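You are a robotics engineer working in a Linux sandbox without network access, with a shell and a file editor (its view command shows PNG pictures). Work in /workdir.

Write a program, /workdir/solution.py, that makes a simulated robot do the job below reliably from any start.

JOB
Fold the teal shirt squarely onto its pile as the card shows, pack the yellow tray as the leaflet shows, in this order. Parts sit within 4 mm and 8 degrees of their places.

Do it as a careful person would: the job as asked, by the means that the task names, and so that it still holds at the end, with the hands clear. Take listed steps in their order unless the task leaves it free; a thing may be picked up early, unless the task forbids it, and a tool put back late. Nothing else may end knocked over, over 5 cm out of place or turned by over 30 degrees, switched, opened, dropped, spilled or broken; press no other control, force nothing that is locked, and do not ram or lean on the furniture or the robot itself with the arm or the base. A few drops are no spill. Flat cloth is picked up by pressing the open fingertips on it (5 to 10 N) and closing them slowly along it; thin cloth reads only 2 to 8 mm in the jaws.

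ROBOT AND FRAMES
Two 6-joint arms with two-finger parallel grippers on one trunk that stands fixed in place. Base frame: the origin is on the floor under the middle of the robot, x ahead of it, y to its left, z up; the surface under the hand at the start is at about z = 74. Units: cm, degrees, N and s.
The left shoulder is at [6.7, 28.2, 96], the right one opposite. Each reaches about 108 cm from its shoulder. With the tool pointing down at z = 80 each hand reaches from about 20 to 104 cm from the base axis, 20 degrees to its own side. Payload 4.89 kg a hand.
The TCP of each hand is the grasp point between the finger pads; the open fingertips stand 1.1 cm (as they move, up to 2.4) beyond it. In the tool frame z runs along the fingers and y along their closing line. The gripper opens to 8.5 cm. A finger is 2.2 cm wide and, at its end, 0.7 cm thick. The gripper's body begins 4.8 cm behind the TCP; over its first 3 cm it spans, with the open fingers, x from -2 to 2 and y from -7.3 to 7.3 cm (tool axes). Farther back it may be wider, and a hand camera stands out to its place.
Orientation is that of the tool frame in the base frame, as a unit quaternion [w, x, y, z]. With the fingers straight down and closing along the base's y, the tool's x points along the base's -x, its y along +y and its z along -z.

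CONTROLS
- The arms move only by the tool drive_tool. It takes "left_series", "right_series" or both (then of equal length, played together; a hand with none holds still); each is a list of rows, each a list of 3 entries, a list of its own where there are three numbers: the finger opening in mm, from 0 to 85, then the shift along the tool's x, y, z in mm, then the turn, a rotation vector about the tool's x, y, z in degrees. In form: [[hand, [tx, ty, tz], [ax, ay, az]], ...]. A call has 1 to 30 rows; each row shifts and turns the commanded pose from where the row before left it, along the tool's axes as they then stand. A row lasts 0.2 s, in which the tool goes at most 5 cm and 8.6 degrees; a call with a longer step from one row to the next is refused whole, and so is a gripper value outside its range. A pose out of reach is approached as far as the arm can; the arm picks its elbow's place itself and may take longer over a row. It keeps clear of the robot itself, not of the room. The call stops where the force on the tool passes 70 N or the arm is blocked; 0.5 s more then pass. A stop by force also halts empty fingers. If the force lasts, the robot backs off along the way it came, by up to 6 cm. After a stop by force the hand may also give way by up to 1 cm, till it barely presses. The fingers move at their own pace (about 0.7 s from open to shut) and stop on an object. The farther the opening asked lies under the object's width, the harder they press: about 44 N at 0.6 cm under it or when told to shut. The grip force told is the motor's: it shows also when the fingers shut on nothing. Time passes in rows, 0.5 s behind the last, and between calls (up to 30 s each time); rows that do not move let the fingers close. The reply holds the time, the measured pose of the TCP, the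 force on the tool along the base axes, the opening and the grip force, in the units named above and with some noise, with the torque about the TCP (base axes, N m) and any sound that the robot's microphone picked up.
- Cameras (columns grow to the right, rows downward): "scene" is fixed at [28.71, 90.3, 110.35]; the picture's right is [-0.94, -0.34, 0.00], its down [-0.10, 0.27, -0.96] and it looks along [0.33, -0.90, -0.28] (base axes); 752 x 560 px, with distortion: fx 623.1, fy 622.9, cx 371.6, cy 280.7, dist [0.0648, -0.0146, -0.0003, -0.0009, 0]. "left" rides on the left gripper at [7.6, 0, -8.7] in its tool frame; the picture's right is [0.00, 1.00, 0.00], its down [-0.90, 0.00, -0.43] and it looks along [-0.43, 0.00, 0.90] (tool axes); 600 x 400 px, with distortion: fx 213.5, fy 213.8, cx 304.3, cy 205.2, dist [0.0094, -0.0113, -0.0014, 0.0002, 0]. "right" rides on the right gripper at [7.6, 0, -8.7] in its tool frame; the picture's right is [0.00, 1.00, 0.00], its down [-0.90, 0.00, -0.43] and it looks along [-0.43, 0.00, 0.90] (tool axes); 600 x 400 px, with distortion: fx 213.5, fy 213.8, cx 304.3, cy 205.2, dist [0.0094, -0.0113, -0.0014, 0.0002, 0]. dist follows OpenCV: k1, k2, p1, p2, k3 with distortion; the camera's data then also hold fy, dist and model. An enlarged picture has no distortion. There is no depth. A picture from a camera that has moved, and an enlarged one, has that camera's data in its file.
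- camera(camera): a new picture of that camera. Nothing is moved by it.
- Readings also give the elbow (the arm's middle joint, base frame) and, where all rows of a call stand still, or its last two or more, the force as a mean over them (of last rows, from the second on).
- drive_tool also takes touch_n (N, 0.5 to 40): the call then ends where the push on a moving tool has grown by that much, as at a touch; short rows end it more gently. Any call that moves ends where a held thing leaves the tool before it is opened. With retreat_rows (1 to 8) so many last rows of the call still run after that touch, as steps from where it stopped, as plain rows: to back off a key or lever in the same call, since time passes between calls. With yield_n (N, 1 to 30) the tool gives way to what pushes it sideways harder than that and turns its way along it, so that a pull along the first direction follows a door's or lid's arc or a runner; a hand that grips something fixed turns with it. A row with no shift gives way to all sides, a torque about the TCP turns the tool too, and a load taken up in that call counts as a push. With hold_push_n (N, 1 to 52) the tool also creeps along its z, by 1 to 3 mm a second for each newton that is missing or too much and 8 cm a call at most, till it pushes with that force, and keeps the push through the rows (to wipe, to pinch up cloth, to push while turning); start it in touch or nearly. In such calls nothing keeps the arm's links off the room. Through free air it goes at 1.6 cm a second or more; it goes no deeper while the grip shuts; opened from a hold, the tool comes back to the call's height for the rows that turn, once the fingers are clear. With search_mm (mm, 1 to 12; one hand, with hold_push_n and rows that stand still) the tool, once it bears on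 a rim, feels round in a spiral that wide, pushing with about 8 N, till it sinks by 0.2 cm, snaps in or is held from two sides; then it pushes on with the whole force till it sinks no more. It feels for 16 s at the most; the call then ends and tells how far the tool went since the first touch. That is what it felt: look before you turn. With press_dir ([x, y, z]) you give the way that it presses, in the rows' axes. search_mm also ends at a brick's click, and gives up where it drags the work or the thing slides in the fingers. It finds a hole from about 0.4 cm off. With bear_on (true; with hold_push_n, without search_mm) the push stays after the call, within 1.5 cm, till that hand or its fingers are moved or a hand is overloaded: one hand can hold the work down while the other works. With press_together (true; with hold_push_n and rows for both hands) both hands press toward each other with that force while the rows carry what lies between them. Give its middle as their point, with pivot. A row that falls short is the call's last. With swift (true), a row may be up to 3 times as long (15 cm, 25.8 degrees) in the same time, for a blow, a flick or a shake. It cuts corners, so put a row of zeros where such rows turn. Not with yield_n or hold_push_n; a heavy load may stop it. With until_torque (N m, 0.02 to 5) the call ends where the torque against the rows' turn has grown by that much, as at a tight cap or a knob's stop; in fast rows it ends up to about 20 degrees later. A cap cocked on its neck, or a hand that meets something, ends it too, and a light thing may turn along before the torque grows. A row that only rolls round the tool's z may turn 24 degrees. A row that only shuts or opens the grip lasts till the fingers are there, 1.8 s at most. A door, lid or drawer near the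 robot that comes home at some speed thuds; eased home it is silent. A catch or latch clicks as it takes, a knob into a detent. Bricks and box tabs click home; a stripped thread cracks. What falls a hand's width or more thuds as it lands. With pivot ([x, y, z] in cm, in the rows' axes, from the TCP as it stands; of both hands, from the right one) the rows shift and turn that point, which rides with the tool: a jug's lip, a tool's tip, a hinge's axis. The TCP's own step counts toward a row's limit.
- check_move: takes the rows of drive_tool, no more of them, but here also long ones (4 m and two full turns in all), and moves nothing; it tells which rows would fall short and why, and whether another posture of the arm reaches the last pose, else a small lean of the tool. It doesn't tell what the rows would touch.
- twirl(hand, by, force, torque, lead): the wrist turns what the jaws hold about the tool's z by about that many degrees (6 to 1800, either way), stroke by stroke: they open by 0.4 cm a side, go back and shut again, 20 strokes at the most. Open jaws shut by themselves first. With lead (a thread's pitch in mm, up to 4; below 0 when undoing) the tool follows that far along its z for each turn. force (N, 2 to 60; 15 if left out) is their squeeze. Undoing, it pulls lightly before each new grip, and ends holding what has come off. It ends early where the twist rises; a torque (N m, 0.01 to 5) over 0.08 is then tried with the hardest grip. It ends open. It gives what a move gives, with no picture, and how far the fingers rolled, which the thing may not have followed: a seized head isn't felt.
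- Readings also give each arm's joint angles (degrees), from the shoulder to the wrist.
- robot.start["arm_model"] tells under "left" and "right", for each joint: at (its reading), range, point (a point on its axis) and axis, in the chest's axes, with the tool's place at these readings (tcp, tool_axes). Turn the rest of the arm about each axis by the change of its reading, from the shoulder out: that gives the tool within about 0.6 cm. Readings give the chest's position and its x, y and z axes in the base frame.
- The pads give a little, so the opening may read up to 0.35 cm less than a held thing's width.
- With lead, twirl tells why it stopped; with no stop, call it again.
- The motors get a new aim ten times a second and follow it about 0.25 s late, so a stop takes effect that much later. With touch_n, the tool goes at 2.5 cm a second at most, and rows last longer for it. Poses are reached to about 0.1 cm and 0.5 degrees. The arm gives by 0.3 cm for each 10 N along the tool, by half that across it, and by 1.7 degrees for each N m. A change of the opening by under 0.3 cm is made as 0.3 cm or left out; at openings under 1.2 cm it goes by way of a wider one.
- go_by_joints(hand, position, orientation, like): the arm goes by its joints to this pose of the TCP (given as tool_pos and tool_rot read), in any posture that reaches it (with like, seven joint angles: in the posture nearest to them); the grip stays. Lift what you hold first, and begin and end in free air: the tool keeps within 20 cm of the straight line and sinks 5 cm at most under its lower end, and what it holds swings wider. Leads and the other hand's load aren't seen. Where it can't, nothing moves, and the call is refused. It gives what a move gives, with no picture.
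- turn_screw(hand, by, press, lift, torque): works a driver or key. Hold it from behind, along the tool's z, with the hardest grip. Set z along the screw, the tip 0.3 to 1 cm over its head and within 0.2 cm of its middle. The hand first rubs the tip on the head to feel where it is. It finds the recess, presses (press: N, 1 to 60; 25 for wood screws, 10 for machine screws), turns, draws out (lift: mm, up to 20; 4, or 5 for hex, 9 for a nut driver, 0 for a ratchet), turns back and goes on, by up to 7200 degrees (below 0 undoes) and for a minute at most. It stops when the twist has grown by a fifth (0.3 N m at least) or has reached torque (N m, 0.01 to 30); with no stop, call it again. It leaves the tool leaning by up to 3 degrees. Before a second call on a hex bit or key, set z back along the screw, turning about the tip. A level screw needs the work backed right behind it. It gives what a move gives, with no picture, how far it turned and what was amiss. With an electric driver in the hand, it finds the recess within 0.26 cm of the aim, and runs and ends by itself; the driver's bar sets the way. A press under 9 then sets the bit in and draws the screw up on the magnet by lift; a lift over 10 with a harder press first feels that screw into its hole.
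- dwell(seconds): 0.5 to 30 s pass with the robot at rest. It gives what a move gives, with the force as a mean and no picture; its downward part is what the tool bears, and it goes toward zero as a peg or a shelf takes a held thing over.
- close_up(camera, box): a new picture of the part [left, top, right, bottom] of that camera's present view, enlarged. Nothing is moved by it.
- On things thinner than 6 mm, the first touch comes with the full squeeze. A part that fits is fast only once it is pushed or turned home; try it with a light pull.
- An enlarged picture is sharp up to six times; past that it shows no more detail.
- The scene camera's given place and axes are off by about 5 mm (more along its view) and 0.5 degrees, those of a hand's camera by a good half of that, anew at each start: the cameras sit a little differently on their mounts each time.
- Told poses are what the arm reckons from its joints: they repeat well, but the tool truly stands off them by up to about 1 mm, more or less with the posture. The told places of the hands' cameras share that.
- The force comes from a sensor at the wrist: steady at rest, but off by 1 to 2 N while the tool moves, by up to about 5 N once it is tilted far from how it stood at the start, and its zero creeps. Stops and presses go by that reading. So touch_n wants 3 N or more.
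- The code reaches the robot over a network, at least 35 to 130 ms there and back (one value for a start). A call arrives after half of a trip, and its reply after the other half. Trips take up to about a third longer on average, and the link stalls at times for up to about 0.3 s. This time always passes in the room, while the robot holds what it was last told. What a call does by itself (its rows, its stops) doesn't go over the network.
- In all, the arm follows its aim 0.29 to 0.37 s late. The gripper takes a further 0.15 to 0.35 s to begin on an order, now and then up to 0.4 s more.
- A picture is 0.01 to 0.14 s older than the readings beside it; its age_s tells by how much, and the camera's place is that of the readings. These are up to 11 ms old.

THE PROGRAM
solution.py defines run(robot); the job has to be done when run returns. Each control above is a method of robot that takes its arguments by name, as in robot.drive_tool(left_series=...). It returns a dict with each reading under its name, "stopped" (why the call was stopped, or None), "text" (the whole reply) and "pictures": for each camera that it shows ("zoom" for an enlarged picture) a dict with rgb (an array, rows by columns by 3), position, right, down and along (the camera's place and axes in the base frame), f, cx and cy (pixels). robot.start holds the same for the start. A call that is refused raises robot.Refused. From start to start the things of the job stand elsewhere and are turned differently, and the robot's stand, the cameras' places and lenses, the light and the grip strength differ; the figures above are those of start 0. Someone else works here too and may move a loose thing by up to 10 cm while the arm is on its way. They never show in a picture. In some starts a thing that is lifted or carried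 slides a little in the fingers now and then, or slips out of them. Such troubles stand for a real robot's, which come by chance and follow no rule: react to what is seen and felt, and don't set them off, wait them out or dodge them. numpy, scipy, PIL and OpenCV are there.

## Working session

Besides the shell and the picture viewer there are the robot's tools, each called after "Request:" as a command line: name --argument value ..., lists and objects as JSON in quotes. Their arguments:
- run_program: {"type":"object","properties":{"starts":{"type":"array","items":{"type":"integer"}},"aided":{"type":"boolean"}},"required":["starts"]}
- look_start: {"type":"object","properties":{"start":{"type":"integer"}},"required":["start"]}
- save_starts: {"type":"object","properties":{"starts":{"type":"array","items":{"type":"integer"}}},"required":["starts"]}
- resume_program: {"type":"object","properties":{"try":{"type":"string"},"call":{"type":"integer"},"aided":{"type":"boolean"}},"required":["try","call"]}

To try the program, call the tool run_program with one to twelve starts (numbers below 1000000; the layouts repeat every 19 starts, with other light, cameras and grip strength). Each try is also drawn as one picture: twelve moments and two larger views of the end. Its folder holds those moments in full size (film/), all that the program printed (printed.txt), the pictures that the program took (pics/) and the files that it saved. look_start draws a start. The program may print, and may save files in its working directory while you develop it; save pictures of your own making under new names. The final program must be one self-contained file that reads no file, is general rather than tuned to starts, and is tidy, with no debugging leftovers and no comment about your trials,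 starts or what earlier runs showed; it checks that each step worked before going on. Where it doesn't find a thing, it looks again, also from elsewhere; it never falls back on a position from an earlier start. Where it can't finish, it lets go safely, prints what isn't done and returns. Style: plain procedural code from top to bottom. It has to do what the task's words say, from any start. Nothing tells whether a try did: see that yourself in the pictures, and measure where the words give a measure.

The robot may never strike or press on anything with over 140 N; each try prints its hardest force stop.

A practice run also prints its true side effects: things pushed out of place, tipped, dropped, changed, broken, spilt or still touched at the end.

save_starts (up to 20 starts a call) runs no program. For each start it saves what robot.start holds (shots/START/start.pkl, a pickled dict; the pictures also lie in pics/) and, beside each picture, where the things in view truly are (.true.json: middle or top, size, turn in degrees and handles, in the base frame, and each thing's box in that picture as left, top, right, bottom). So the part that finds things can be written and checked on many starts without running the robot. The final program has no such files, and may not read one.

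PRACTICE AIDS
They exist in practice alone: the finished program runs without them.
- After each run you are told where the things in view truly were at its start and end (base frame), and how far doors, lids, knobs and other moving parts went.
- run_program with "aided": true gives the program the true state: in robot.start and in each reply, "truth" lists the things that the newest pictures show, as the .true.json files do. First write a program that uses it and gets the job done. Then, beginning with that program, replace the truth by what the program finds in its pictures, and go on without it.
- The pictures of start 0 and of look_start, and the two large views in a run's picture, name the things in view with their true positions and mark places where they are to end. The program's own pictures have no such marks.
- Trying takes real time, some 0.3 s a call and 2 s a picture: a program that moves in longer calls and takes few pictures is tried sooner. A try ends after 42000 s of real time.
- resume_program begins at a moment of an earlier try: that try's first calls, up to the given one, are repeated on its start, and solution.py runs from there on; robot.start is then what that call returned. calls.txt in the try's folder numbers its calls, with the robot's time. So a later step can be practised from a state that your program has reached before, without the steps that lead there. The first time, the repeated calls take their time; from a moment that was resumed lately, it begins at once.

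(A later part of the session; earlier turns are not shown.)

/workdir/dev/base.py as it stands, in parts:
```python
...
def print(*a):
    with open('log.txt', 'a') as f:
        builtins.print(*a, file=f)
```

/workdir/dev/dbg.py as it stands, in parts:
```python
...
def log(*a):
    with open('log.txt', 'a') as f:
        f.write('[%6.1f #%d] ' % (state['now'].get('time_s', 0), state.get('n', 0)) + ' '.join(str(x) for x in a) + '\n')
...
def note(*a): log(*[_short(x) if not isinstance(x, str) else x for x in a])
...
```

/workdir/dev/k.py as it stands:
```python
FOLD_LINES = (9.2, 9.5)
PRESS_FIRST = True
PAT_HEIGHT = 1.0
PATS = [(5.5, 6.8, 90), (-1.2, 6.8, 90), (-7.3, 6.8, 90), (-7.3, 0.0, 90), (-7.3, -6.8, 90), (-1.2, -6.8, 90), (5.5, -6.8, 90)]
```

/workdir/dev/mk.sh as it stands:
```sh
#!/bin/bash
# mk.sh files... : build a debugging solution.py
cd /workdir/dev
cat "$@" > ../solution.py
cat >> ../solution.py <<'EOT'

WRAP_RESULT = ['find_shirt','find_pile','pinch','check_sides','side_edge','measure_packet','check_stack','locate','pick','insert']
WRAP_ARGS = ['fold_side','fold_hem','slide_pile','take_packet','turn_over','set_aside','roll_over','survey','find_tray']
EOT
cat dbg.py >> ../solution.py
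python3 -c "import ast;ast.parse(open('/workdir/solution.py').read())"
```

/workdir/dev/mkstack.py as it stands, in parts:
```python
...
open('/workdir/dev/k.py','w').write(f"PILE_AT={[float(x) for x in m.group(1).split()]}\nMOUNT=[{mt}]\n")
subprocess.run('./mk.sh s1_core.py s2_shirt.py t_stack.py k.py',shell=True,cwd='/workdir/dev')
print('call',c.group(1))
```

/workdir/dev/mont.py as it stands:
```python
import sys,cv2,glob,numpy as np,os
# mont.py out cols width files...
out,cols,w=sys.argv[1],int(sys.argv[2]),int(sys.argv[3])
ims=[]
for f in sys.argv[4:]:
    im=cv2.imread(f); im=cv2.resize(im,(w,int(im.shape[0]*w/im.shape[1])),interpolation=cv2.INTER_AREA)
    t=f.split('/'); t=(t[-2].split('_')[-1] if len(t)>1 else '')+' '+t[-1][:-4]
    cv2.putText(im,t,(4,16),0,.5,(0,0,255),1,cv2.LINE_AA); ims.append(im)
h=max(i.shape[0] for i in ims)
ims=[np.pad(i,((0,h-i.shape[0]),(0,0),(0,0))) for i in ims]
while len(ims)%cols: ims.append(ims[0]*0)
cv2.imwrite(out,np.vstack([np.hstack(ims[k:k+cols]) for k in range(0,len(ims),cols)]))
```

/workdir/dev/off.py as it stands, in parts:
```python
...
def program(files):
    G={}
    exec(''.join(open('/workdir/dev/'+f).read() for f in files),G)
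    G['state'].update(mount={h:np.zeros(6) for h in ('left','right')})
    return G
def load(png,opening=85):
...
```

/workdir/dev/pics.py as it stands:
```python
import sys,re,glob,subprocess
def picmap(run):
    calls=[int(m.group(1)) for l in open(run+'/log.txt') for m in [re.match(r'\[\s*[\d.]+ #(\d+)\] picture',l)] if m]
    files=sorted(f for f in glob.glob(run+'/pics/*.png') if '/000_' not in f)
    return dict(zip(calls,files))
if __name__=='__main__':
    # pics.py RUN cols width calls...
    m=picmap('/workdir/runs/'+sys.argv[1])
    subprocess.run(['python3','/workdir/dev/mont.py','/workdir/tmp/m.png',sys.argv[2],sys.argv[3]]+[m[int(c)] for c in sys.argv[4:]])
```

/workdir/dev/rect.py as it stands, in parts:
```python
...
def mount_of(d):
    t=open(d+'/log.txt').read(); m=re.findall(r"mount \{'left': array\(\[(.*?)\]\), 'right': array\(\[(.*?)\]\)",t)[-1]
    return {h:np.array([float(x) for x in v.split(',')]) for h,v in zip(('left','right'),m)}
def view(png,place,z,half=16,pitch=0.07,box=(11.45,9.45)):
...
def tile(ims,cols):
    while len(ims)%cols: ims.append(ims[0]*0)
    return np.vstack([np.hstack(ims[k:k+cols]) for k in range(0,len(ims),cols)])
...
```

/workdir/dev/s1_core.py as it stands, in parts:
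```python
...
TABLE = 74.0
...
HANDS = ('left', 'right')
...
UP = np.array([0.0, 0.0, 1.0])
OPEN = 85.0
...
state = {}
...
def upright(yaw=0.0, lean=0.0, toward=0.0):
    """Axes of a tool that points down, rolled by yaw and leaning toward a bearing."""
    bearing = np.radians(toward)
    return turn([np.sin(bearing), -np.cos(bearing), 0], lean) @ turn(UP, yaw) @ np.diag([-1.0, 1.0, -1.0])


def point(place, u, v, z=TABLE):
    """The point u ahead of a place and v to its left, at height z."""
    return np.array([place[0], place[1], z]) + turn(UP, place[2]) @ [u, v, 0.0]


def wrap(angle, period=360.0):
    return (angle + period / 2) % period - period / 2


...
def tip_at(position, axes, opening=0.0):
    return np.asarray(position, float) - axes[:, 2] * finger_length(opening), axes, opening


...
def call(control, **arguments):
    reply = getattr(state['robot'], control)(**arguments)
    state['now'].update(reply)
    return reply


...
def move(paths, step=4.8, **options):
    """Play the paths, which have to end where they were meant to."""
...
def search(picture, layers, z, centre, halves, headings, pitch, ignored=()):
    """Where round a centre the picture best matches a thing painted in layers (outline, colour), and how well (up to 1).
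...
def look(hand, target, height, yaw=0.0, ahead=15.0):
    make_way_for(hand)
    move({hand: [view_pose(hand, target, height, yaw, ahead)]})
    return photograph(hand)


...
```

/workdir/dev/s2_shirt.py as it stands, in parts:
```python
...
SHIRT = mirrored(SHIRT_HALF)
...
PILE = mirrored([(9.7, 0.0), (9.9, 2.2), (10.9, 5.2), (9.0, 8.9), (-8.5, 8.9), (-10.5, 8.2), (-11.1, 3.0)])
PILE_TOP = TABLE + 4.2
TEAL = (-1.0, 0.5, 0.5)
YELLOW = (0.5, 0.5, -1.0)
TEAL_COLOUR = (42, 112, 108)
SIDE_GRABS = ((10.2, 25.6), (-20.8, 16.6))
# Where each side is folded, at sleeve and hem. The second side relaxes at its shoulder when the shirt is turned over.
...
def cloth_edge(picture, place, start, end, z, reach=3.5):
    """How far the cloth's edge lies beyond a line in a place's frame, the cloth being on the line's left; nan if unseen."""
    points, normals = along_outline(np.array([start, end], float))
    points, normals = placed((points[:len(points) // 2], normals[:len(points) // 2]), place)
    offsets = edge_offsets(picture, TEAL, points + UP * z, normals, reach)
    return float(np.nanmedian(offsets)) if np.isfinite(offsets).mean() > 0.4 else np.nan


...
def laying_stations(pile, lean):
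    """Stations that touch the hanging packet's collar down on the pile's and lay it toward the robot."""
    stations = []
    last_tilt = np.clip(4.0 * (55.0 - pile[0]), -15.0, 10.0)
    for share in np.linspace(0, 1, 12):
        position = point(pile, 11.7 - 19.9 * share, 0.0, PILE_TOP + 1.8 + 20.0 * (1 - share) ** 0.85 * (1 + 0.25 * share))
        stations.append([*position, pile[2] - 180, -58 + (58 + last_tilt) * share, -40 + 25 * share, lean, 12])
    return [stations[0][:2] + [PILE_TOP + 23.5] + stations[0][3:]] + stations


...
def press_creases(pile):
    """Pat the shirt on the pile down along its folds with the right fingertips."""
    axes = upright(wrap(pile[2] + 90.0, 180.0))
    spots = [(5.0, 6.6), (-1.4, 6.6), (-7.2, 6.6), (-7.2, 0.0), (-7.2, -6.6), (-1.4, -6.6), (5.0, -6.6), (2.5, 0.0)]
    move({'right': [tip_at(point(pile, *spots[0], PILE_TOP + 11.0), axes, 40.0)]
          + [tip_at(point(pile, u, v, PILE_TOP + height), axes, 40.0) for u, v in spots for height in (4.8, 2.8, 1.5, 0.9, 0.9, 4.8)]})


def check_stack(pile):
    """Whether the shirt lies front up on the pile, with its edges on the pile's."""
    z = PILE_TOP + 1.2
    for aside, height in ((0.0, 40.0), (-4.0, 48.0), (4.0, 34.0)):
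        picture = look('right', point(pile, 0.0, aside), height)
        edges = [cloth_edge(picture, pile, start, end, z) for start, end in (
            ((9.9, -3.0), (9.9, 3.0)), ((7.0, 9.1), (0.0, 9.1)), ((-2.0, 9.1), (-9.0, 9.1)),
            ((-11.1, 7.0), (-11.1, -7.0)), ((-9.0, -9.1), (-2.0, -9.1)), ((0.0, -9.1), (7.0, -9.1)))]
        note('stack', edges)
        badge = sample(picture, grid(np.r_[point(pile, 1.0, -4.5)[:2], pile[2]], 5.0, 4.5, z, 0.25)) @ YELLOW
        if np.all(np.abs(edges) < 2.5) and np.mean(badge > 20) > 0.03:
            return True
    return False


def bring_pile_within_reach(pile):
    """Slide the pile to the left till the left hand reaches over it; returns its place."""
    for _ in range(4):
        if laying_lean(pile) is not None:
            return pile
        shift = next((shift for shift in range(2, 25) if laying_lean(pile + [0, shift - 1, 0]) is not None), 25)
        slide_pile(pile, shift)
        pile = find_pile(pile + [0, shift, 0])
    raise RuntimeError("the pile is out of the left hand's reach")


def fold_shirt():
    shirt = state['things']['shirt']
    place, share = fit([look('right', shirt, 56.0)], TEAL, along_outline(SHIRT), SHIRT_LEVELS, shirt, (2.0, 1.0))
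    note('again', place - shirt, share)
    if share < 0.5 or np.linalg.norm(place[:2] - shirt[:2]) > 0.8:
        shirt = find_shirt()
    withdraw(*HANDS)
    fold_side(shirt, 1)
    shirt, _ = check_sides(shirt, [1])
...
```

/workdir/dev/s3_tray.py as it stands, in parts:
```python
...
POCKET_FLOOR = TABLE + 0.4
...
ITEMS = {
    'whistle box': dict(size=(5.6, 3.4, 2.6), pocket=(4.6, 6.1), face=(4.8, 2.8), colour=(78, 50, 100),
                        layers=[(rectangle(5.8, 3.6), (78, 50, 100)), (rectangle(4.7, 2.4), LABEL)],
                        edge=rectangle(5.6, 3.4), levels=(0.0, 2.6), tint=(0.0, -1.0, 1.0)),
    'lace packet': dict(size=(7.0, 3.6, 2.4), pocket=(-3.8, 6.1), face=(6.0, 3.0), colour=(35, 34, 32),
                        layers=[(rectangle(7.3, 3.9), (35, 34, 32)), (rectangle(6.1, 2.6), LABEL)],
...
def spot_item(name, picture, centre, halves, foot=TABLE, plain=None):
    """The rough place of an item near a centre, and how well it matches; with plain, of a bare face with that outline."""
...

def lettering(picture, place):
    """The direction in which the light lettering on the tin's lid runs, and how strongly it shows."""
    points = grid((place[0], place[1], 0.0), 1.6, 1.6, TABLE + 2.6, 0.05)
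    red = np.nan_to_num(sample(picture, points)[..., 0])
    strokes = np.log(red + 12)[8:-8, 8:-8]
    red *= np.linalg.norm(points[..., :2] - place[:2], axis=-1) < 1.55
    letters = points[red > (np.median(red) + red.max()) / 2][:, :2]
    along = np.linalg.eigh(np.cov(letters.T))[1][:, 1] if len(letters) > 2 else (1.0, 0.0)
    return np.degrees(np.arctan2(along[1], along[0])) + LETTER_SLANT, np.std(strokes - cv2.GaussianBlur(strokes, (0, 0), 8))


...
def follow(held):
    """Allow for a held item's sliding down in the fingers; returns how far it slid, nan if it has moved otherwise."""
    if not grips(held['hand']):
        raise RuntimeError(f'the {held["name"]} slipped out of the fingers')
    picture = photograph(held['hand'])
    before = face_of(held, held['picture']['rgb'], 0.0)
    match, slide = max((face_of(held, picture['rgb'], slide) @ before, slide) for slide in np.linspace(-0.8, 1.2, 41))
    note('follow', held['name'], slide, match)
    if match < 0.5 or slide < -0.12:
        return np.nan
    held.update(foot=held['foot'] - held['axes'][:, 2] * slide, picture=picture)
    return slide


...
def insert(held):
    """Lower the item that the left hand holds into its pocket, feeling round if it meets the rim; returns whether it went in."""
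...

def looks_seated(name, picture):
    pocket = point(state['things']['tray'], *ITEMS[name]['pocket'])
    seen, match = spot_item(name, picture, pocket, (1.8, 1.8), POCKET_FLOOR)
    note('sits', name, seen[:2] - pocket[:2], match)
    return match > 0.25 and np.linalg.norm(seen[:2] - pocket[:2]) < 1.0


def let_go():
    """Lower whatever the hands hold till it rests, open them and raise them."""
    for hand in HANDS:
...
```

```bash
cd /workdir; ls runs/026_start16 | head; ls runs/026_start16/pics | head -8; cat dev/rect.py; cat dev/off.py | head -60; ls runs | sed 's/_start.*//' | uniq -c | tr '\n' ' '
```

```text
calls.txt
film
film.png
log.txt
pics
printed.txt
solution.py
000_left.json
000_left.png
000_right.json
000_right.png
000_scene.json
000_scene.png
003_right.json
003_right.png
"""rect.py out run:start:x,y,yaw[:index] ... rectified views of the pile with the true outline"""
import sys,re; sys.path.insert(0,'/workdir/dev')
from off import *
G=program(['s1_core.py','s2_shirt.py'])
def mount_of(d):
    t=open(d+'/log.txt').read(); m=re.findall(r"mount \{'left': array\(\[(.*?)\]\), 'right': array\(\[(.*?)\]\)",t)[-1]
    return {h:np.array([float(x) for x in v.split(',')]) for h,v in zip(('left','right'),m)}
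def view(png,place,z,half=16,pitch=0.07,box=(11.45,9.45)):
    pic=load(png); pts=G['grid'](place,half,half,z,pitch)
    im=np.nan_to_num(G['sample'](pic,pts))[::-1,::-1,::-1].astype(np.uint8).copy()
    im=np.clip(im*1.3,0,255).astype(np.uint8)
    n=im.shape[0]; px=lambda u,v:(int(round(n-1-(v+half)/pitch)),int(round(n-1-(u+half)/pitch)))
    if box:
        cv2.rectangle(im,px(*box),px(-box[0],-box[1]),(0,0,255),1)
        for k in range(-15,16): cv2.line(im,px(k,half),px(k,half-.4),(0,0,0),1); cv2.line(im,px(-half,k),px(-half+.4,k),(0,0,0),1)
    return im
def tile(ims,cols):
    while len(ims)%cols: ims.append(ims[0]*0)
    return np.vstack([np.hstack(ims[k:k+cols]) for k in range(0,len(ims),cols)])
if __name__=='__main__':
    ims=[]
    for a in sys.argv[2:]:
        run,st,pl,*i=a.split(':'); d=f'/workdir/runs/{run}_start{st}'
        G['state']['mount']=mount_of(d); x,y,yaw=map(float,pl.split(','))
        png=sorted(glob.glob(d+'/pics/*right.png'))[int(i[0]) if i else -1]
        im=view(png,(x,y,yaw+90),79.3); cv2.putText(im,st,(4,16),0,.6,(0,0,255),1); ims.append(im)
    cv2.imwrite(sys.argv[1],tile(ims,4))
"""offline access to the program's functions"""
import json, cv2, numpy as np, pickle, glob, sys
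np.set_printoptions(precision=2, suppress=True, linewidth=200)
def program(files):
    G={}
    exec(''.join(open('/workdir/dev/'+f).read() for f in files),G)
    G['state'].update(mount={h:np.zeros(6) for h in ('left','right')})
    return G
def load(png,opening=85):
    j=json.load(open(png[:-4]+'.json'))
    pic={k:(np.array(v) if isinstance(v,list) else v) for k,v in j.items()}
    pic['rgb']=cv2.imread(png)[:,:,::-1].astype(np.float32)
    pic['hand']='left' if 'left' in png.split('/')[-1] else 'right'
    C=np.column_stack([pic['right'],pic['down'],pic['along']])
    s,c=0.43/np.hypot(.43,.9),0.9/np.hypot(.43,.9)
    M=np.column_stack([[0,1,0],[-c,0,-s],[-s,0,c]])
    R=C@M.T
    pic['tool']=(pic['position']-R@[7.6,0,-8.7],R); pic['opening']=opening
    return pic
      1 002       1 003       1 004       1 005       4 006       4 007      12 008       9 009      10 010       8 011       2 012       8 013       1 014       4 015       3 016       8 017       6 018       1 019       4 020       1 021       4 022       6 023       1 024       6 025       6 026 
```

```bash
cd /workdir; cat > dev/tin.py <<'EOF'
import sys,re; sys.path.insert(0,'/workdir/dev')
from off import *
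from pics import picmap
from rect import mount_of
G=program(['s1_core.py','s2_shirt.py','s3_tray.py']); G['note']=lambda *a:None
def lettering(picture, place, z):
    grid,sample=G['grid'],G['sample']
    points = grid((place[0], place[1], 0.0), 1.6, 1.6, z, 0.05)
    red = np.nan_to_num(sample(picture, points)[..., 0])
    strokes = np.log(red + 12)[8:-8, 8:-8]
    red *= np.linalg.norm(points[..., :2] - place[:2], axis=-1) < 1.55
    letters = points[red > (np.median(red) + red.max()) / 2][:, :2]
    along = np.linalg.eigh(np.cov(letters.T))[1][:, 1] if len(letters) > 2 else (1.0, 0.0)
    return np.degrees(np.arctan2(along[1], along[0])) + 3.0, np.std(strokes - cv2.GaussianBlur(strokes, (0, 0), 8)), red
ims=[]
for d in sorted(glob.glob('/workdir/runs/01[3-9]_*')+glob.glob('/workdir/runs/02*')):
    try:
        t=open(d+'/log.txt').read()
        tray=np.array(re.search(r'tray: \[(.*?)\]',t).group(1).split(),float)
        G['state']['mount']=mount_of(d)
    except Exception as e: continue
    m=picmap(d); out=[]
    for c in re.findall(r'#(\d+)\] sits pin tin',t):
        if int(c) not in m: continue
        pic=load(m[int(c)])
        pl,share=G['fit_tray']([pic],tray,(2.0,1.2,0.5))
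        if share<0.5: continue
        p=G['point'](pl,*G['ITEMS']['pin tin']['pocket'])
        a,s,red=lettering(pic,p,74+0.4+2.6)
        out.append('%5.1f(%.2f)'%(G['wrap'](a-pl[2],180),s))
    if out: print(d.split('/')[-1],*out); ims.append(cv2.resize(np.clip(red*1.5,0,255).astype(np.uint8),(130,130)))
while len(ims)%9: ims.append(ims[0]*0)
cv2.imwrite('/workdir/tmp/m.png',np.vstack([np.hstack(ims[k:k+9]) for k in range(0,len(ims),9)]))
EOF
python3 dev/tin.py
```

```text
014_start3   2.3(0.22)   3.3(0.22)
015_start17   3.6(0.20)
015_start3   4.0(0.22)
016_start1   1.7(0.18)   2.4(0.18)
017_start17   2.1(0.21)   2.3(0.20)
017_start5   2.7(0.19)   2.3(0.19)
017_start7   2.4(0.24)   2.9(0.23)
018_start13   5.0(0.19)   4.8(0.19)
018_start22   2.4(0.19)   3.1(0.19)
018_start24   2.9(0.24)   2.8(0.23)
018_start6   4.3(0.17)   4.2(0.17)
018_start9 -85.1(0.09)
025_start15   2.4(0.20)   2.8(0.20)
025_start18   2.8(0.25)   3.3(0.25)
025_start3   2.2(0.22)   2.8(0.23)
025_start7   2.7(0.24)   1.8(0.24)
025_start9   4.3(0.19)   4.0(0.20)
026_start0  -0.3(0.22)  -0.1(0.22)
026_start1   0.6(0.19)  -0.7(0.20)
026_start10   0.1(0.22)   1.0(0.23)
026_start11  -0.7(0.18)  -1.2(0.18)
026_start16   9.6(0.18)   7.0(0.18)
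026_start4  -0.2(0.18)   0.1(0.18)
```

```bash
cd /workdir; cat > dev/tab.py <<'EOF'
import sys,re,glob,ast,numpy as np
np.set_printoptions(precision=1,suppress=True,linewidth=220)
for d in sum([sorted(glob.glob(f'/workdir/runs/{r}_*')) for r in sys.argv[1:]],[]):
    t=open(d+'/log.txt').read()
    def sh(k):
        m=re.findall(r'SHIRT '+k+r' top (\S+) mid (\[.*?\]) corners (\[\[.*?\]\]) own (\[\[.*?\]\]) neck (\[.*?\])',t)
        if not m: return None
        return [np.array(ast.literal_eval(x)) for x in m[-1]]
    a,b=sh('measure_packet'),sh('check_stack')
    m=re.search(r'> turn_over \(\[(.*?)\], \[(.*?)\]\)',t)
    if b is None: continue
    pile=np.array(m.group(2).split(),float)
    op=re.findall(r'< pinch True open (\S+) (\S+)',t)[-1]
    st=re.findall(r'\] stack \((.*?)\)',t)
    s='%-12s pile %s op %s |'%(d.split('/')[-1][1:].replace('start',''),pile.round(),' '.join(op))
    if a is not None: s+=' before mid %.1f near %s neck %.1f |'%(a[1][0],a[2][2:,0],a[4][0])
    s+=' top %.1f mid %.1f near %s far %s v %s neck %s'%(b[0],b[1][0],b[2][2:,0],b[2][:2,0],b[2][:,1],b[4][:2])
    if st: s+=' st %s'%np.array([float(x) for x in st[0].split(',')])
    print(s)
EOF
python3 dev/tab.py 023 025 026
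```

```text
23_10        pile [ 75. -32. -20.] op 6.4 7.2 | before mid -1.3 near [-10.8 -10.9] neck 10.1 | top 3.1 mid -1.6 near [-11.7 -11.2] far [9.7 9.9] v [ 9.1 -9.   7.8 -8.6] neck [10.4  0.1]
23_12        pile [ 56. -36.  -4.] op 4.8 6.7 | before mid -1.4 near [-11.3 -10.6] neck 9.8 | top 3.3 mid -1.0 near [-11.  -11.1] far [ 8.5 10.1] v [ 9.9 -8.2  7.4 -7.5] neck [10.5  0.9]
23_2         pile [ 65. -43.   3.] op 7.2 7.2 | before mid -1.1 near [-11.1 -10.4] neck 10.1 | top 2.8 mid -1.9 near [-10.7 -12.3] far [9.5 8.1] v [  8.6 -10.6   8.8  -8.3] neck [ 9.7 -0.5]
23_22        pile [ 60. -32.   6.] op 6.3 6.7 | before mid -1.2 near [-10.9 -10.2] neck 10.3 | top 3.3 mid -1.8 near [-11.3 -11.8] far [9.3 9.1] v [ 8.7 -9.4  8.  -8.2] neck [10.1 -0.3]
23_9         pile [ 66. -44.   8.] op 7.2 7.2 | before mid -1.1 near [-10.6 -10.4] neck 10.2 | top 3.0 mid -2.3 near [-11.4 -12.3] far [9.4 8.7] v [ 8.4 -8.8  8.4 -8.1] neck [9.4 0.3]
25_10        pile [ 75. -32. -19.] op 6.1 7.7 | before mid -1.1 near [-11.2 -10.2] neck 10.6 | top 3.3 mid -1.4 near [-10.5 -11.6] far [10.5 10. ] v [ 8.1 -9.   8.3 -7.9] neck [10.8 -1. ] st [ 0.9 -0.3 -1.   0.3 -0.7  1. ]
25_15        pile [ 59. -50.  -3.] op 6.8 6.8 | before mid -1.1 near [-10.5 -10.7] neck 10.4 | top 2.8 mid -1.5 near [-11.6 -11.6] far [8.5 9.4] v [10.2 -8.7  8.3 -7.7] neck [9.9 1.4] st [ 0.2  0.6 -0.6  0.5 -0.7  0.5]
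25_18        pile [ 63. -49.  11.] op 5.9 7.2 | before mid -1.5 near [-11.3 -10.1] neck 9.8 | top 3.1 mid -2.5 near [-11.8 -12.6] far [8.1 8.9] v [ 9.1 -8.   8.3 -7.8] neck [9.3 0.2] st [-0.7 -0.1 -0.8  1.1 -0.7  0.3]
25_3         pile [ 60. -32.   6.] op 6.1 7.1 | before mid -1.2 near [-11.2 -10.1] neck 10.1 | top 3.1 mid -1.5 near [-10.9 -12.4] far [8.7 9.5] v [ 9.3 -8.6  8.4 -7.5] neck [10.3  0.5] st [ 0.3 -0.2 -0.8  0.3 -0.8  0.1]
25_7         pile [ 56. -50.  -6.] op 7.3 6.6 | before mid -1.3 near [-10.4 -10.7] neck 9.9 | top 3.1 mid -2.7 near [-12.2 -12.2] far [8.1 8.1] v [ 9.  -9.   8.2 -7.3] neck [ 9. -0.] st [-0.9  0.3 -0.8  1.2 -0.7  0.2]
25_9         pile [ 66. -44.   8.] op 7.2 6.0 | before mid -1.0 near [-10.5 -10.5] neck 10.6 | top 3.0 mid -2.0 near [-11.3 -12.3] far [10.   9.8] v [ 9.5 -8.7  8.6 -7.4] neck [10.8  1.4] st [ 0.8  1.  -0.   0.7  0.3  0.4]
26_0         pile [ 52. -56.  13.] op 6.1 5.8 | before mid -1.0 near [-11.1 -10.4] neck 10.2 | top 3.3 mid -1.6 near [-11.1 -10.3] far [8.8 9.9] v [ 9.8 -8.3  8.5 -7.4] neck [10.3  0.7] st [ 0.4  0.7 -0.9  0.3 -0.7 -0.4]
26_1         pile [ 66. -45.  -2.] op 7.2 7.2 | before mid -1.4 near [-10.6 -10. ] neck 9.8 | top 3.2 mid -2.5 near [-11.9 -12.7] far [8.6 9. ] v [10.1 -7.9  8.6 -7.2] neck [9.7 1. ] st [-0.3  0.9 -0.3  0.8 -0.8  0.4]
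26_10        pile [ 75. -31. -19.] op 6.7 7.2 | before mid -1.4 near [-10.8 -10.5] neck 10.1 | top 3.0 mid -2.5 near [-12.  -13.3] far [7.9 9.3] v [ 9.9 -9.1  8.7 -8.3] neck [ 9.6 -0.9] st [-0.4  0.2 -0.3  1.5  0.2  1.1]
26_11        pile [ 65. -27.  -2.] op 7.0 7.0 | before mid -1.3 near [-10.9 -10.6] neck 10.0 | top 3.2 mid -1.3 near [-10.4 -11.7] far [ 9.7 10. ] v [ 8.2 -8.9  8.5 -7.8] neck [10.7  0.2] st [ 0.6 -0.2 -0.7  0.2 -0.6  0.2]
26_16        pile [ 73. -36.  -6.] op 7.6 6.8 | before mid -1.2 near [-10.5 -10.7] neck 10.2 | top 3.2 mid -0.9 near [-10.3 -11.3] far [10.3 10. ] v [ 8.9 -9.2  8.5 -7.6] neck [11.1 -0.1] st [ 1.   0.2 -0.8 -0.1 -0.6 -0.2]
26_4         pile [ 66. -47.   8.] op 6.7 6.7 | before mid -1.3 near [-10.6 -10.7] neck 9.8 | top 3.1 mid -2.0 near [-11.9 -11.7] far [8.3 9.3] v [ 9.8 -8.2  8.1 -7.7] neck [9.7 0.9] st [ 0.   0.1 -0.5  0.6 -0.7  0.6]
```

```bash
cd /workdir/dev; python3 - <<'EOF'
s=open('s3_tray.py').read()
s=s.replace('''def lettering(picture, place):
    """The direction in which the light lettering on the tin's lid runs, and how strongly it shows."""
    points = grid((place[0], place[1], 0.0), 1.6, 1.6, TABLE + 2.6, 0.05)''','''def lettering(picture, place, foot=TABLE):
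    """The direction in which the light lettering on the tin's lid runs, and how strongly it shows."""
    points = grid((place[0], place[1], 0.0), 1.6, 1.6, foot + 2.6, 0.05)''')
s=s.replace('''    if match < 0.5 or slide < -0.12:
''','''    if match < (0.85 if held['name'] == 'pin tin' else 0.5) or slide < -0.12:
''')
s=s.replace('''def looks_seated(name, picture):
    pocket = point(state['things']['tray'], *ITEMS[name]['pocket'])
    seen, match = spot_item(name, picture, pocket, (1.8, 1.8), POCKET_FLOOR)
    note('sits', name, seen[:2] - pocket[:2], match)
    return match > 0.25 and np.linalg.norm(seen[:2] - pocket[:2]) < 1.0
''','''def looks_seated(name, picture):
    """Whether the picture shows an item in its pocket, the tin with its lettering along the rows."""
    tray = state['things']['tray']
    pocket = point(tray, *ITEMS[name]['pocket'])
    seen, match = spot_item(name, picture, pocket, (1.8, 1.8), POCKET_FLOOR)
    twist = wrap(lettering(picture, pocket, POCKET_FLOOR)[0] - tray[2], 180.0) if name == 'pin tin' else 0.0
    note('sits', name, seen[:2] - pocket[:2], twist, match)
    return match > 0.25 and np.linalg.norm(seen[:2] - pocket[:2]) < 1.0 and abs(twist) < 5.5
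''')
open('s3_tray.py','w').write(s)
EOF
cat > t_fence.py <<'EOF'


def fence(pile, to):
    axes = upright(wrap(pile[2], 180.0))
    for v in (-2.6, 2.6):
        move({'right': [tip_at(point(pile, -15.5, v, PILE_TOP + 6.0), axes, OPEN), tip_at(point(pile, -15.5, v, PILE_TOP + 0.5), axes, OPEN)]})
        move({'right': [tip_at(point(pile, to - 1.1, v, PILE_TOP + 0.5), axes, OPEN)] * 2}, 0.8)
        note('force', state['now']['right_force'])
        move({'right': [tip_at(point(pile, -15.5, v, PILE_TOP + 0.5), axes, OPEN), tip_at(point(pile, -15.5, v, PILE_TOP + 6.0), axes, OPEN)]})


def run(robot):
    state.update(robot=robot, now=dict(robot.start), grip={hand: OPEN for hand in HANDS},
                 mount={hand: np.zeros(6) for hand in HANDS}, things={}, packed=[])
    call('dwell', seconds=0.5)
    state['mount']['right'] = np.array(MOUNT)
    pile = np.array(PILE_AT)
    check_stack(pile)
    fence(pile, -11.0)
    check_stack(pile)
    fence(pile, -10.3)
    check_stack(pile)
    press_creases(pile)
    check_stack(pile)
EOF
sed -i 's/t_stack.py k.py/"+sys.argv[2]+" k.py/; s/subprocess.run(.\.\/mk.sh/subprocess.run("\.\/mk.sh/; s/k.py.,shell/k.py",shell/' mkstack.py; cat mkstack.py; python3 mkstack.py 026_start10 t_fence.py; cat k.py
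```

```text
import sys,re,subprocess
d=f'/workdir/runs/{sys.argv[1]}'
t=open(d+'/log.txt').read()
m=re.search(r'> turn_over \(\[.*?\], \[(.*?)\]\)',t); c=re.search(r'#(\d+)\] SHIRT check_stack',t)
mt=re.findall(r"'right': array\(\[(.*?)\]\)",t)[-1]
open('/workdir/dev/k.py','w').write(f"PILE_AT={[float(x) for x in m.group(1).split()]}\nMOUNT=[{mt}]\n")
subprocess.run("./mk.sh s1_core.py s2_shirt.py "+sys.argv[2]+" k.py",shell=True,cwd='/workdir/dev')
print('call',c.group(1))
call 101
PILE_AT=[75.04, -31.32, -19.32]
MOUNT=[-0.09,  0.14,  0.26,  0.39, -0.27,  0.2 ]
```

Request:
resume_program --try "026_start10" --call 101 --aided true

```text
start 10: the program ran to its end; ended at 297 s after 24 calls; force stops 0; side effects: sk pile was pushed out of place; picture: runs/027_start10/film.png
truly, at the start (base frame, cm): teal sports shirt middle [82.4, -5.0, 74.2], its own corners (two of the hem, then the upper outer ends) [[59.2, -21.7, 74.2], [59.3, 11.6, 74.2], [93.9, 20.2, 74.3], [93.9, -30.3, 74.3]], the middle of its top edge [102.7, -5.0, 74.2], 100% lying open; sports tray middle [68.6, 31.2, 74.6], turned -100.0 degrees; sock roll middle [83.7, 22.3, 75.7], turned -83.0 degrees; wristband middle [95.9, 41.2, 75.6], turned -166.0 degrees; pin tin middle [85.5, 45.3, 75.3], turned -91.0 degrees; swim cap box middle [95.9, 30.7, 75.3], turned -67.0 degrees; lace packet middle [98.0, -40.7, 75.2], turned 120.0 degrees; whistle box middle [99.9, -55.8, 75.3], turned -79.0 degrees; folded sports shirt middle [74.9, -44.2, 77.1], turned -109.0 degrees; folded sports shirt middle [74.8, -43.6, 75.0], turned -112.0 degrees
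truly, at the end (base frame, cm): teal sports shirt middle [73.1, -30.8, 79.2], its own corners (two of the hem, then the upper outer ends) [[82.8, -31.0, 78.5], [78.4, -38.3, 78.6], [78.8, -28.5, 79.4], [76.7, -35.6, 78.9]], the middle of its top edge [84.3, -35.5, 78.3], 30% lying open; sports tray middle [68.6, 31.2, 74.6], turned -100.0 degrees; sock roll middle [83.7, 22.3, 75.7], turned -83.0 degrees; wristband middle [95.9, 41.2, 75.6], turned -166.0 degrees; pin tin middle [85.5, 45.3, 75.3], turned -91.0 degrees; swim cap box middle [95.9, 30.7, 75.3], turned -67.0 degrees; lace packet middle [98.0, -40.7, 75.2], turned 120.0 degrees; whistle box middle [99.9, -55.8, 75.3], turned -79.0 degrees; folded sports shirt middle [75.5, -31.5, 77.1], turned -109.0 degrees; folded sports shirt middle [75.4, -31.5, 75.0], turned -109.0 degrees
```

```bash
cd /workdir; cut -c1-260 runs/027_start10/log.txt; cat > dev/fv.py <<'EOF'
import sys,re; sys.path.insert(0,'/workdir/dev')
from rect import *
exec(open('/workdir/dev/k.py').read())
d='/workdir/runs/'+sys.argv[1]
G['state']['mount']['right']=np.array(MOUNT)
pile=np.array(PILE_AT)
ims=[view(p,np.r_[G['point'](pile,-0.3,0)[:2],pile[2]],79.3,half=15,pitch=0.07) for p in sorted(glob.glob(d+'/pics/*right.png')) if '/000_' not in p]
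cv2.imwrite('/workdir/tmp/m.png',tile(ims,4))
EOF
python3 dev/fv.py 027_start10
```

```text
[ 251.7 #3] picture {'camera': 'right'}
[ 251.7 #3] stack (-0.41, 0.22, -0.30, 1.51, 0.21, 1.12)
[ 251.7 #3] < check_stack True open 85.1 85.1 cpu 0.0
[ 251.7 #3] SHIRT check_stack top 3.0 mid [-2.5, -0.2, 1.0] corners [[7.9, 9.9, 0.4], [9.3, -9.1, 0.5], [-12.0, 8.7, 1.6], [-13.3, -8.3, 1.3]] own [[6.7, 2.8, 0.6], [4.9, -5.4, 0.4], [2.3, 3.8, 1.2], [2.4, -3.4, 0.8]] neck [9.6, -0.9, 0.1]
[ 256.1 #5] force (-0.20, 0.40, -0.20)
[ 261.2 #8] force (0.00, 0.20, 0.50)
[ 264.5 #11] picture {'camera': 'right'}
[ 264.5 #11] stack (-0.40, 0.19, -0.19, 0.94, 0.19, 1.16)
[ 264.5 #11] < check_stack True open 85.1 85.1 cpu 0.0
[ 264.5 #11] SHIRT check_stack top 3.0 mid [-2.5, -0.2, 1.0] corners [[7.9, 9.9, 0.4], [9.3, -9.1, 0.5], [-11.6, 8.8, 1.8], [-13.0, -8.4, 1.2]] own [[6.8, 2.9, 0.6], [4.9, -5.4, 0.4], [2.3, 3.8, 1.2], [2.4, -3.4, 0.8]] neck [9.6, -0.9, 0.1]
[ 269.4 #13] force (-0.30, 0.30, 1.40)
[ 274.7 #16] force (-0.20, 0.20, 0.30)
[ 278.1 #19] picture {'camera': 'right'}
[ 278.1 #19] stack (-0.40, 0.25, -0.07, 0.76, 0.19, 1.09)
[ 278.1 #19] < check_stack True open 85.1 85.1 cpu 0.0
[ 278.1 #19] SHIRT check_stack top 3.4 mid [-2.5, -0.2, 1.1] corners [[7.8, 9.9, 0.4], [9.2, -9.1, 0.5], [-11.6, 8.7, 0.7], [-12.3, -8.5, 0.3]] own [[6.7, 2.8, 0.6], [4.8, -5.4, 0.4], [2.2, 3.8, 1.2], [2.4, -3.4, 0.8]] neck [9.6, -0.9, 0.1]
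[ 296.4 #24] picture {'camera': 'right'}
[ 296.4 #24] stack (-0.33, 0.25, -0.13, 1.26, 0.20, 1.14)
[ 296.4 #24] < check_stack True open 85.1 85.1 cpu 0.0
[ 296.4 #24] SHIRT check_stack top 2.8 mid [-2.5, -0.1, 1.0] corners [[7.9, 9.9, 0.3], [8.6, -9.8, 0.2], [-11.9, 8.8, 1.7], [-12.7, -8.4, -0.2]] own [[6.7, 2.8, 0.3], [5.0, -5.5, 0.4], [2.1, 3.9, 1.2], [2.5, -3.5, 0.7]] neck [9.6, -0.9, 0.1]
[ 296.4 #24] mount {'left': array([0., 0., 0., 0., 0., 0.]), 'right': array([-0.09,  0.14,  0.26,  0.39, -0.27,  0.2 ])}
```

View /workdir/tmp/m.png

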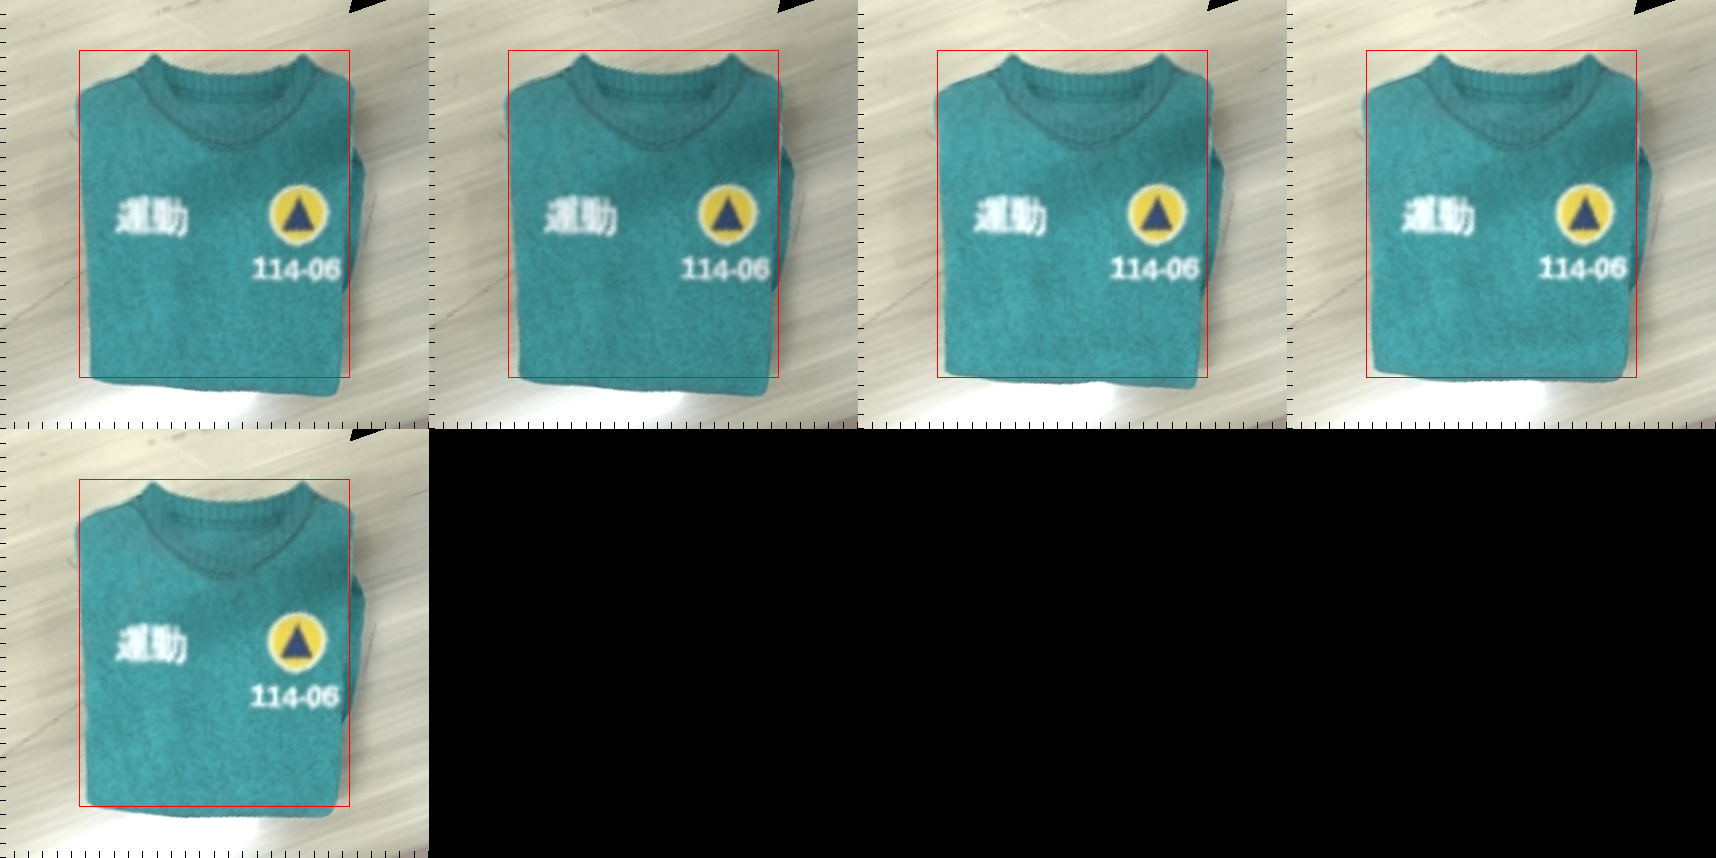

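```bash
cd /workdir/dev; cp s2_shirt.py s2_shirt_v4.py; python3 - <<'EOF'
s=open('s2_shirt.py').read()
a=s.index('def check_stack(pile):'); b=s.index('def bring_pile_within_reach')
s=s[:a]+'''def check_stack(pile):
    """See that the shirt lies front up on the pile; returns how far it overhangs each stretch of the pile's edge."""
    z = PILE_TOP + 1.2
    for aside, height in ((0.0, 40.0), (-4.0, 48.0), (4.0, 34.0)):
        picture = look('right', point(pile, 0.0, aside), height)
        overhangs = np.array([cloth_edge(picture, pile, start, end, z) for start, end in PILE_EDGES])
        note('stack', overhangs)
        badge = sample(picture, grid(np.r_[point(pile, 1.0, -4.5)[:2], pile[2]], 5.0, 4.5, z, 0.25)) @ YELLOW
        if np.all(np.abs(overhangs) < 3.4) and np.mean(badge > 20) > 0.03:
            return overhangs
    return np.full(len(PILE_EDGES), np.inf)


def tuck_in(pile, start, end):
    """Push the shirt back over a stretch of the pile's edge, with the sides of the right fingertips."""
    middle = point(pile, *np.add(start, end) / 2, PILE_TOP + 0.4)
    inward = np.cross(UP, point(pile, *end) - point(pile, *start)) / np.linalg.norm(np.subtract(end, start))
    axes = upright(wrap(np.degrees(np.arctan2(inward[1], inward[0])), 180.0))
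    raised, outside, inside = [tip_at(middle + inward * way + UP * up, axes, 35.0) for way, up in ((-4.5, 6.0), (-4.5, 0.0), (-0.3, 0.0))]
    move({'right': [raised, outside]})
    move({'right': [inside, inside, outside, raised]}, 1.0)


def square_up(pile):
    """Press the shirt flat and tuck it in where it overhangs; returns whether it lies squarely on the pile."""
    press_creases(pile)
    overhangs = check_stack(pile)
    loose = [edge for edge, overhang in zip(PILE_EDGES[1:], overhangs[1:]) if 0.7 < overhang < np.inf]
    for edge in loose:
        tuck_in(pile, *edge)
    return np.abs(check_stack(pile) if loose else overhangs).max() < 2.5


'''+s[b:]
s=s.replace('''PILE_TOP = TABLE + 4.2
''','''PILE_TOP = TABLE + 4.2
# Stretches of the pile's edge, anticlockwise from the collar.
PILE_EDGES = (((9.9, -3.0), (9.9, 3.0)), ((7.0, 9.1), (0.0, 9.1)), ((-2.0, 9.1), (-9.0, 9.1)), ((-11.1, 8.0), (-11.1, 1.0)),
              ((-11.1, -1.0), (-11.1, -8.0)), ((-9.0, -9.1), (-2.0, -9.1)), ((0.0, -9.1), (7.0, -9.1)))
''')
s=s.replace('''    press_creases(pile)
    square = check_stack(pile)
''','''    square = square_up(pile)
''')
s=s.replace('11.7 - 19.9 * share','12.0 - 19.9 * share')
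open('s2_shirt.py','w').write(s)
EOF
cat > t_fence.py <<'EOF'


def run(robot):
    state.update(robot=robot, now=dict(robot.start), grip={hand: OPEN for hand in HANDS},
                 mount={hand: np.zeros(6) for hand in HANDS}, things={}, packed=[])
    call('dwell', seconds=0.5)
    state['mount']['right'] = np.array(MOUNT)
    pile = np.array(PILE_AT)
    overhangs = check_stack(pile)
    for edge, o in zip(PILE_EDGES[1:], overhangs[1:]):
        if o > 0.7: tuck_in(pile, *edge)
    check_stack(pile)
    for edge in PILE_EDGES[1:]:
        tuck_in(pile, *edge)
    check_stack(pile)
EOF
python3 mkstack.py 026_start10 t_fence.py
```

```text
call 101
```

Request:
resume_program --try "026_start10" --call 101 --aided true

```text
start 10: the program ran to its end; ended at 318 s after 25 calls; force stops 0; side effects: sk pile was pushed out of place; picture: runs/028_start10/film.png
truly, at the start (base frame, cm): teal sports shirt middle [82.4, -5.0, 74.2], its own corners (two of the hem, then the upper outer ends) [[59.2, -21.7, 74.2], [59.3, 11.6, 74.2], [93.9, 20.2, 74.3], [93.9, -30.3, 74.3]], the middle of its top edge [102.7, -5.0, 74.2], 100% lying open; sports tray middle [68.6, 31.2, 74.6], turned -100.0 degrees; sock roll middle [83.7, 22.3, 75.7], turned -83.0 degrees; wristband middle [95.9, 41.2, 75.6], turned -166.0 degrees; pin tin middle [85.5, 45.3, 75.3], turned -91.0 degrees; swim cap box middle [95.9, 30.7, 75.3], turned -67.0 degrees; lace packet middle [98.0, -40.7, 75.2], turned 120.0 degrees; whistle box middle [99.9, -55.8, 75.3], turned -79.0 degrees; folded sports shirt middle [74.9, -44.2, 77.1], turned -109.0 degrees; folded sports shirt middle [74.8, -43.6, 75.0], turned -112.0 degrees
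truly, at the end (base frame, cm): teal sports shirt middle [73.4, -30.9, 79.3], its own corners (two of the hem, then the upper outer ends) [[83.0, -30.8, 78.8], [78.8, -38.2, 78.7], [79.0, -28.5, 79.4], [77.0, -35.5, 79.0]], the middle of its top edge [84.6, -35.2, 78.3], 29% lying open; sports tray middle [68.6, 31.2, 74.6], turned -100.0 degrees; sock roll middle [83.7, 22.3, 75.7], turned -83.0 degrees; wristband middle [95.9, 41.2, 75.6], turned -166.0 degrees; pin tin middle [85.5, 45.3, 75.3], turned -91.0 degrees; swim cap box middle [95.9, 30.7, 75.3], turned -67.0 degrees; lace packet middle [98.0, -40.7, 75.2], turned 120.0 degrees; whistle box middle [99.9, -55.8, 75.3], turned -79.0 degrees; folded sports shirt middle [75.7, -31.5, 77.1], turned -107.0 degrees; folded sports shirt middle [75.6, -31.5, 75.0], turned -108.0 degrees
```

```bash
cd /workdir; r=$(ls runs | tail -1); echo $r; grep -v "< check" runs/$r/log.txt | cut -c1-260; sed -i 's/half=15,pitch=0.07/half=15,pitch=0.09/' dev/fv.py; python3 dev/fv.py $r
```

```text
028_start10
[ 251.7 #3] picture {'camera': 'right'}
[ 251.7 #3] stack [-0.41  0.21 -0.32  1.1   1.69  0.23  1.14]
[ 251.7 #3] SHIRT check_stack top 3.0 mid [-2.5, -0.2, 1.0] corners [[7.9, 9.9, 0.4], [9.3, -9.1, 0.5], [-12.0, 8.7, 1.6], [-13.3, -8.3, 1.3]] own [[6.7, 2.8, 0.6], [4.9, -5.4, 0.4], [2.3, 3.8, 1.2], [2.4, -3.4, 0.8]] neck [9.6, -0.9, 0.1]
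[ 274.5 #11] picture {'camera': 'right'}
[ 274.5 #11] stack [-0.17  0.41 -0.02  0.48  0.43  0.01  0.11]
[ 274.5 #11] SHIRT check_stack top 3.3 mid [-2.5, -0.0, 1.1] corners [[8.0, 9.9, 0.4], [8.4, -9.9, 0.4], [-11.4, 9.0, 1.8], [-12.5, -8.1, 0.3]] own [[6.8, 2.8, 0.6], [4.8, -5.5, 0.5], [2.3, 3.8, 1.2], [2.4, -3.4, 0.8]] neck [9.6, -1.0, 0.1]
[ 317.5 #25] picture {'camera': 'right'}
[ 317.5 #25] stack [-0.16 -0.01 -0.07  0.35  0.43 -0.11  0.05]
[ 317.5 #25] SHIRT check_stack top 3.2 mid [-2.4, -0.1, 1.1] corners [[8.4, 9.0, 0.5], [8.5, -9.9, 0.4], [-11.4, 9.1, 1.8], [-12.4, -8.2, 0.2]] own [[6.8, 2.8, 0.6], [4.9, -5.5, 0.5], [2.3, 3.8, 1.2], [2.4, -3.4, 0.8]] neck [9.6, -0.9, 0.1]
[ 317.5 #25] mount {'left': array([0., 0., 0., 0., 0., 0.]), 'right': array([-0.09,  0.14,  0.26,  0.39, -0.27,  0.2 ])}
```

View /workdir/tmp/m.png

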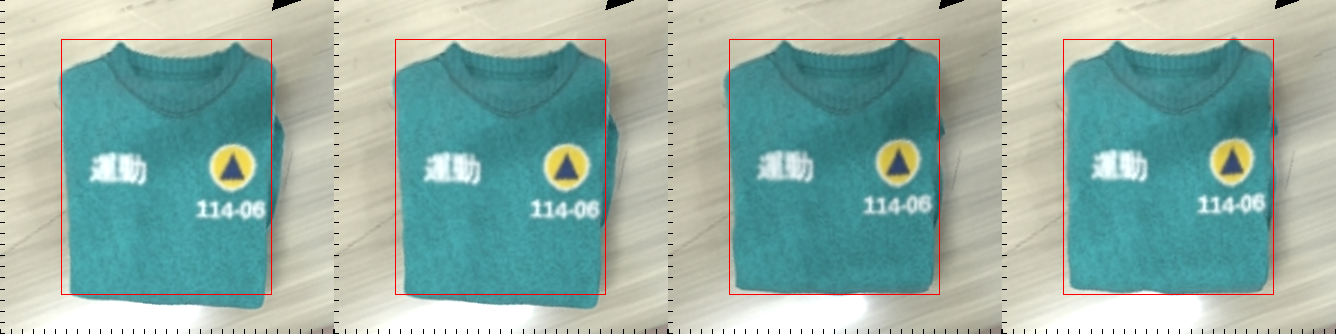

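```bash
cd /workdir; cat > dev/fp.py <<'EOF'
import sys,re; sys.path.insert(0,'/workdir/dev')
from rect import *
from pics import picmap
for d in sum([sorted(glob.glob(f'/workdir/runs/{r}_*')) for r in sys.argv[1:]],[]):
    t=open(d+'/log.txt').read()
    m=re.search(r'> turn_over \(\[.*?\], \[(.*?)\]\)',t); c=re.search(r'#(\d+)\] SHIRT check_stack',t)
    if not m or not c: continue
    pile=np.array(m.group(1).split(),float); G['state']['mount']=mount_of(d)
    pic=load(picmap(d)[int(c.group(1))])
    PILE,PT=G['PILE'],G['PILE_TOP']
    place,match=G['search'](pic,[(PILE,G['TEAL_COLOUR'])],PT-0.7,pile,(15.,15.),range(-45,46,3),0.5)
    p2,share=G['fit']([pic],G['TEAL'],G['along_outline'](PILE),(75.,PT-0.7),place,(2.0,1.0))
    p3,share3=G['fit']([pic],G['TEAL'],G['along_outline'](PILE),(75.,PT+0.9),place,(2.0,))
    print(d.split('/')[-1],place-pile,'%.2f'%match,p2-pile,'%.2f'%share,p3-pile,'%.2f'%share3)
EOF
python3 dev/fp.py 023 025 026
```

```text
023_start10 [0.   0.   4.63] 0.63 [-0.58  0.16  1.5 ] 0.71 [-0.63  0.04  3.43] 0.82
023_start12 [0.5  0.   0.62] 0.63 [ 0.68  0.34 -1.33] 0.73 [0.27 0.16 0.37] 0.88
023_start2 [-0.5  -1.5  -9.38] 0.55 [-0.05 -0.73 -4.84] 0.72 [-0.32 -0.62 -4.46] 0.82
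023_start22 [ 0.   -0.5   0.34] 0.62 [-0.33 -0.44  0.06] 0.78 [-0.27 -0.46  2.21] 0.92
023_start9 [-0.5   0.    1.41] 0.63 [-0.19  0.17 -1.92] 0.76 [-0.6   0.15 -1.86] 0.92
025_start10 [ 1.   -0.5  -1.85] 0.62 [ 0.17  0.02 -0.95] 0.40 [ 0.39 -0.66  3.64] 0.74
025_start15 [ 0.  -0.5 -5.6] 0.59 [-0.06  0.21 -1.5 ] 0.54 [-0.24  0.15 -0.52] 0.78
025_start18 [-0.5   0.    3.98] 0.66 [-0.15 -0.36  3.95] 0.68 [-0.6  -0.3   3.01] 0.82
025_start3 [0.5  0.   0.45] 0.65 [ 0.21  0.16 -3.68] 0.69 [ 0.26 -0.24  2.49] 0.85
025_start7 [-0.5   0.   -0.01] 0.64 [-0.59  0.25 -0.18] 0.73 [-1.    0.11  0.93] 0.92
025_start9 [ -1.    -1.5  -13.56] 0.51 [ 0.05 -1.04 -8.8 ] 0.50 [-0.42 -0.92 -8.46] 0.62
026_start0 [0.5  0.5  4.79] 0.66 [0.68 0.09 6.31] 0.74 [0.16 0.14 5.25] 0.92
026_start1 [0.   1.   5.47] 0.56 [0.07 0.56 4.11] 0.71 [-0.41  0.51  3.47] 0.94
026_start10 [ -2.    -0.5  -10.68] 0.52 [-1.22 -0.28 -6.79] 0.56 [-1.2  -0.21 -5.61] 0.77
026_start11 [ 0.5   0.   -1.14] 0.62 [ 0.37  0.14 -3.94] 0.76 [-0.02  0.05 -2.92] 0.86
026_start16 [ 1.    0.   -0.03] 0.59 [ 1.03 -0.24  4.94] 0.59 [ 0.48  0.29 -0.85] 0.86
026_start4 [0.   0.   1.44] 0.63 [ 0.29 -0.22  3.06] 0.67 [-0.18 -0.15  2.82] 0.86
```

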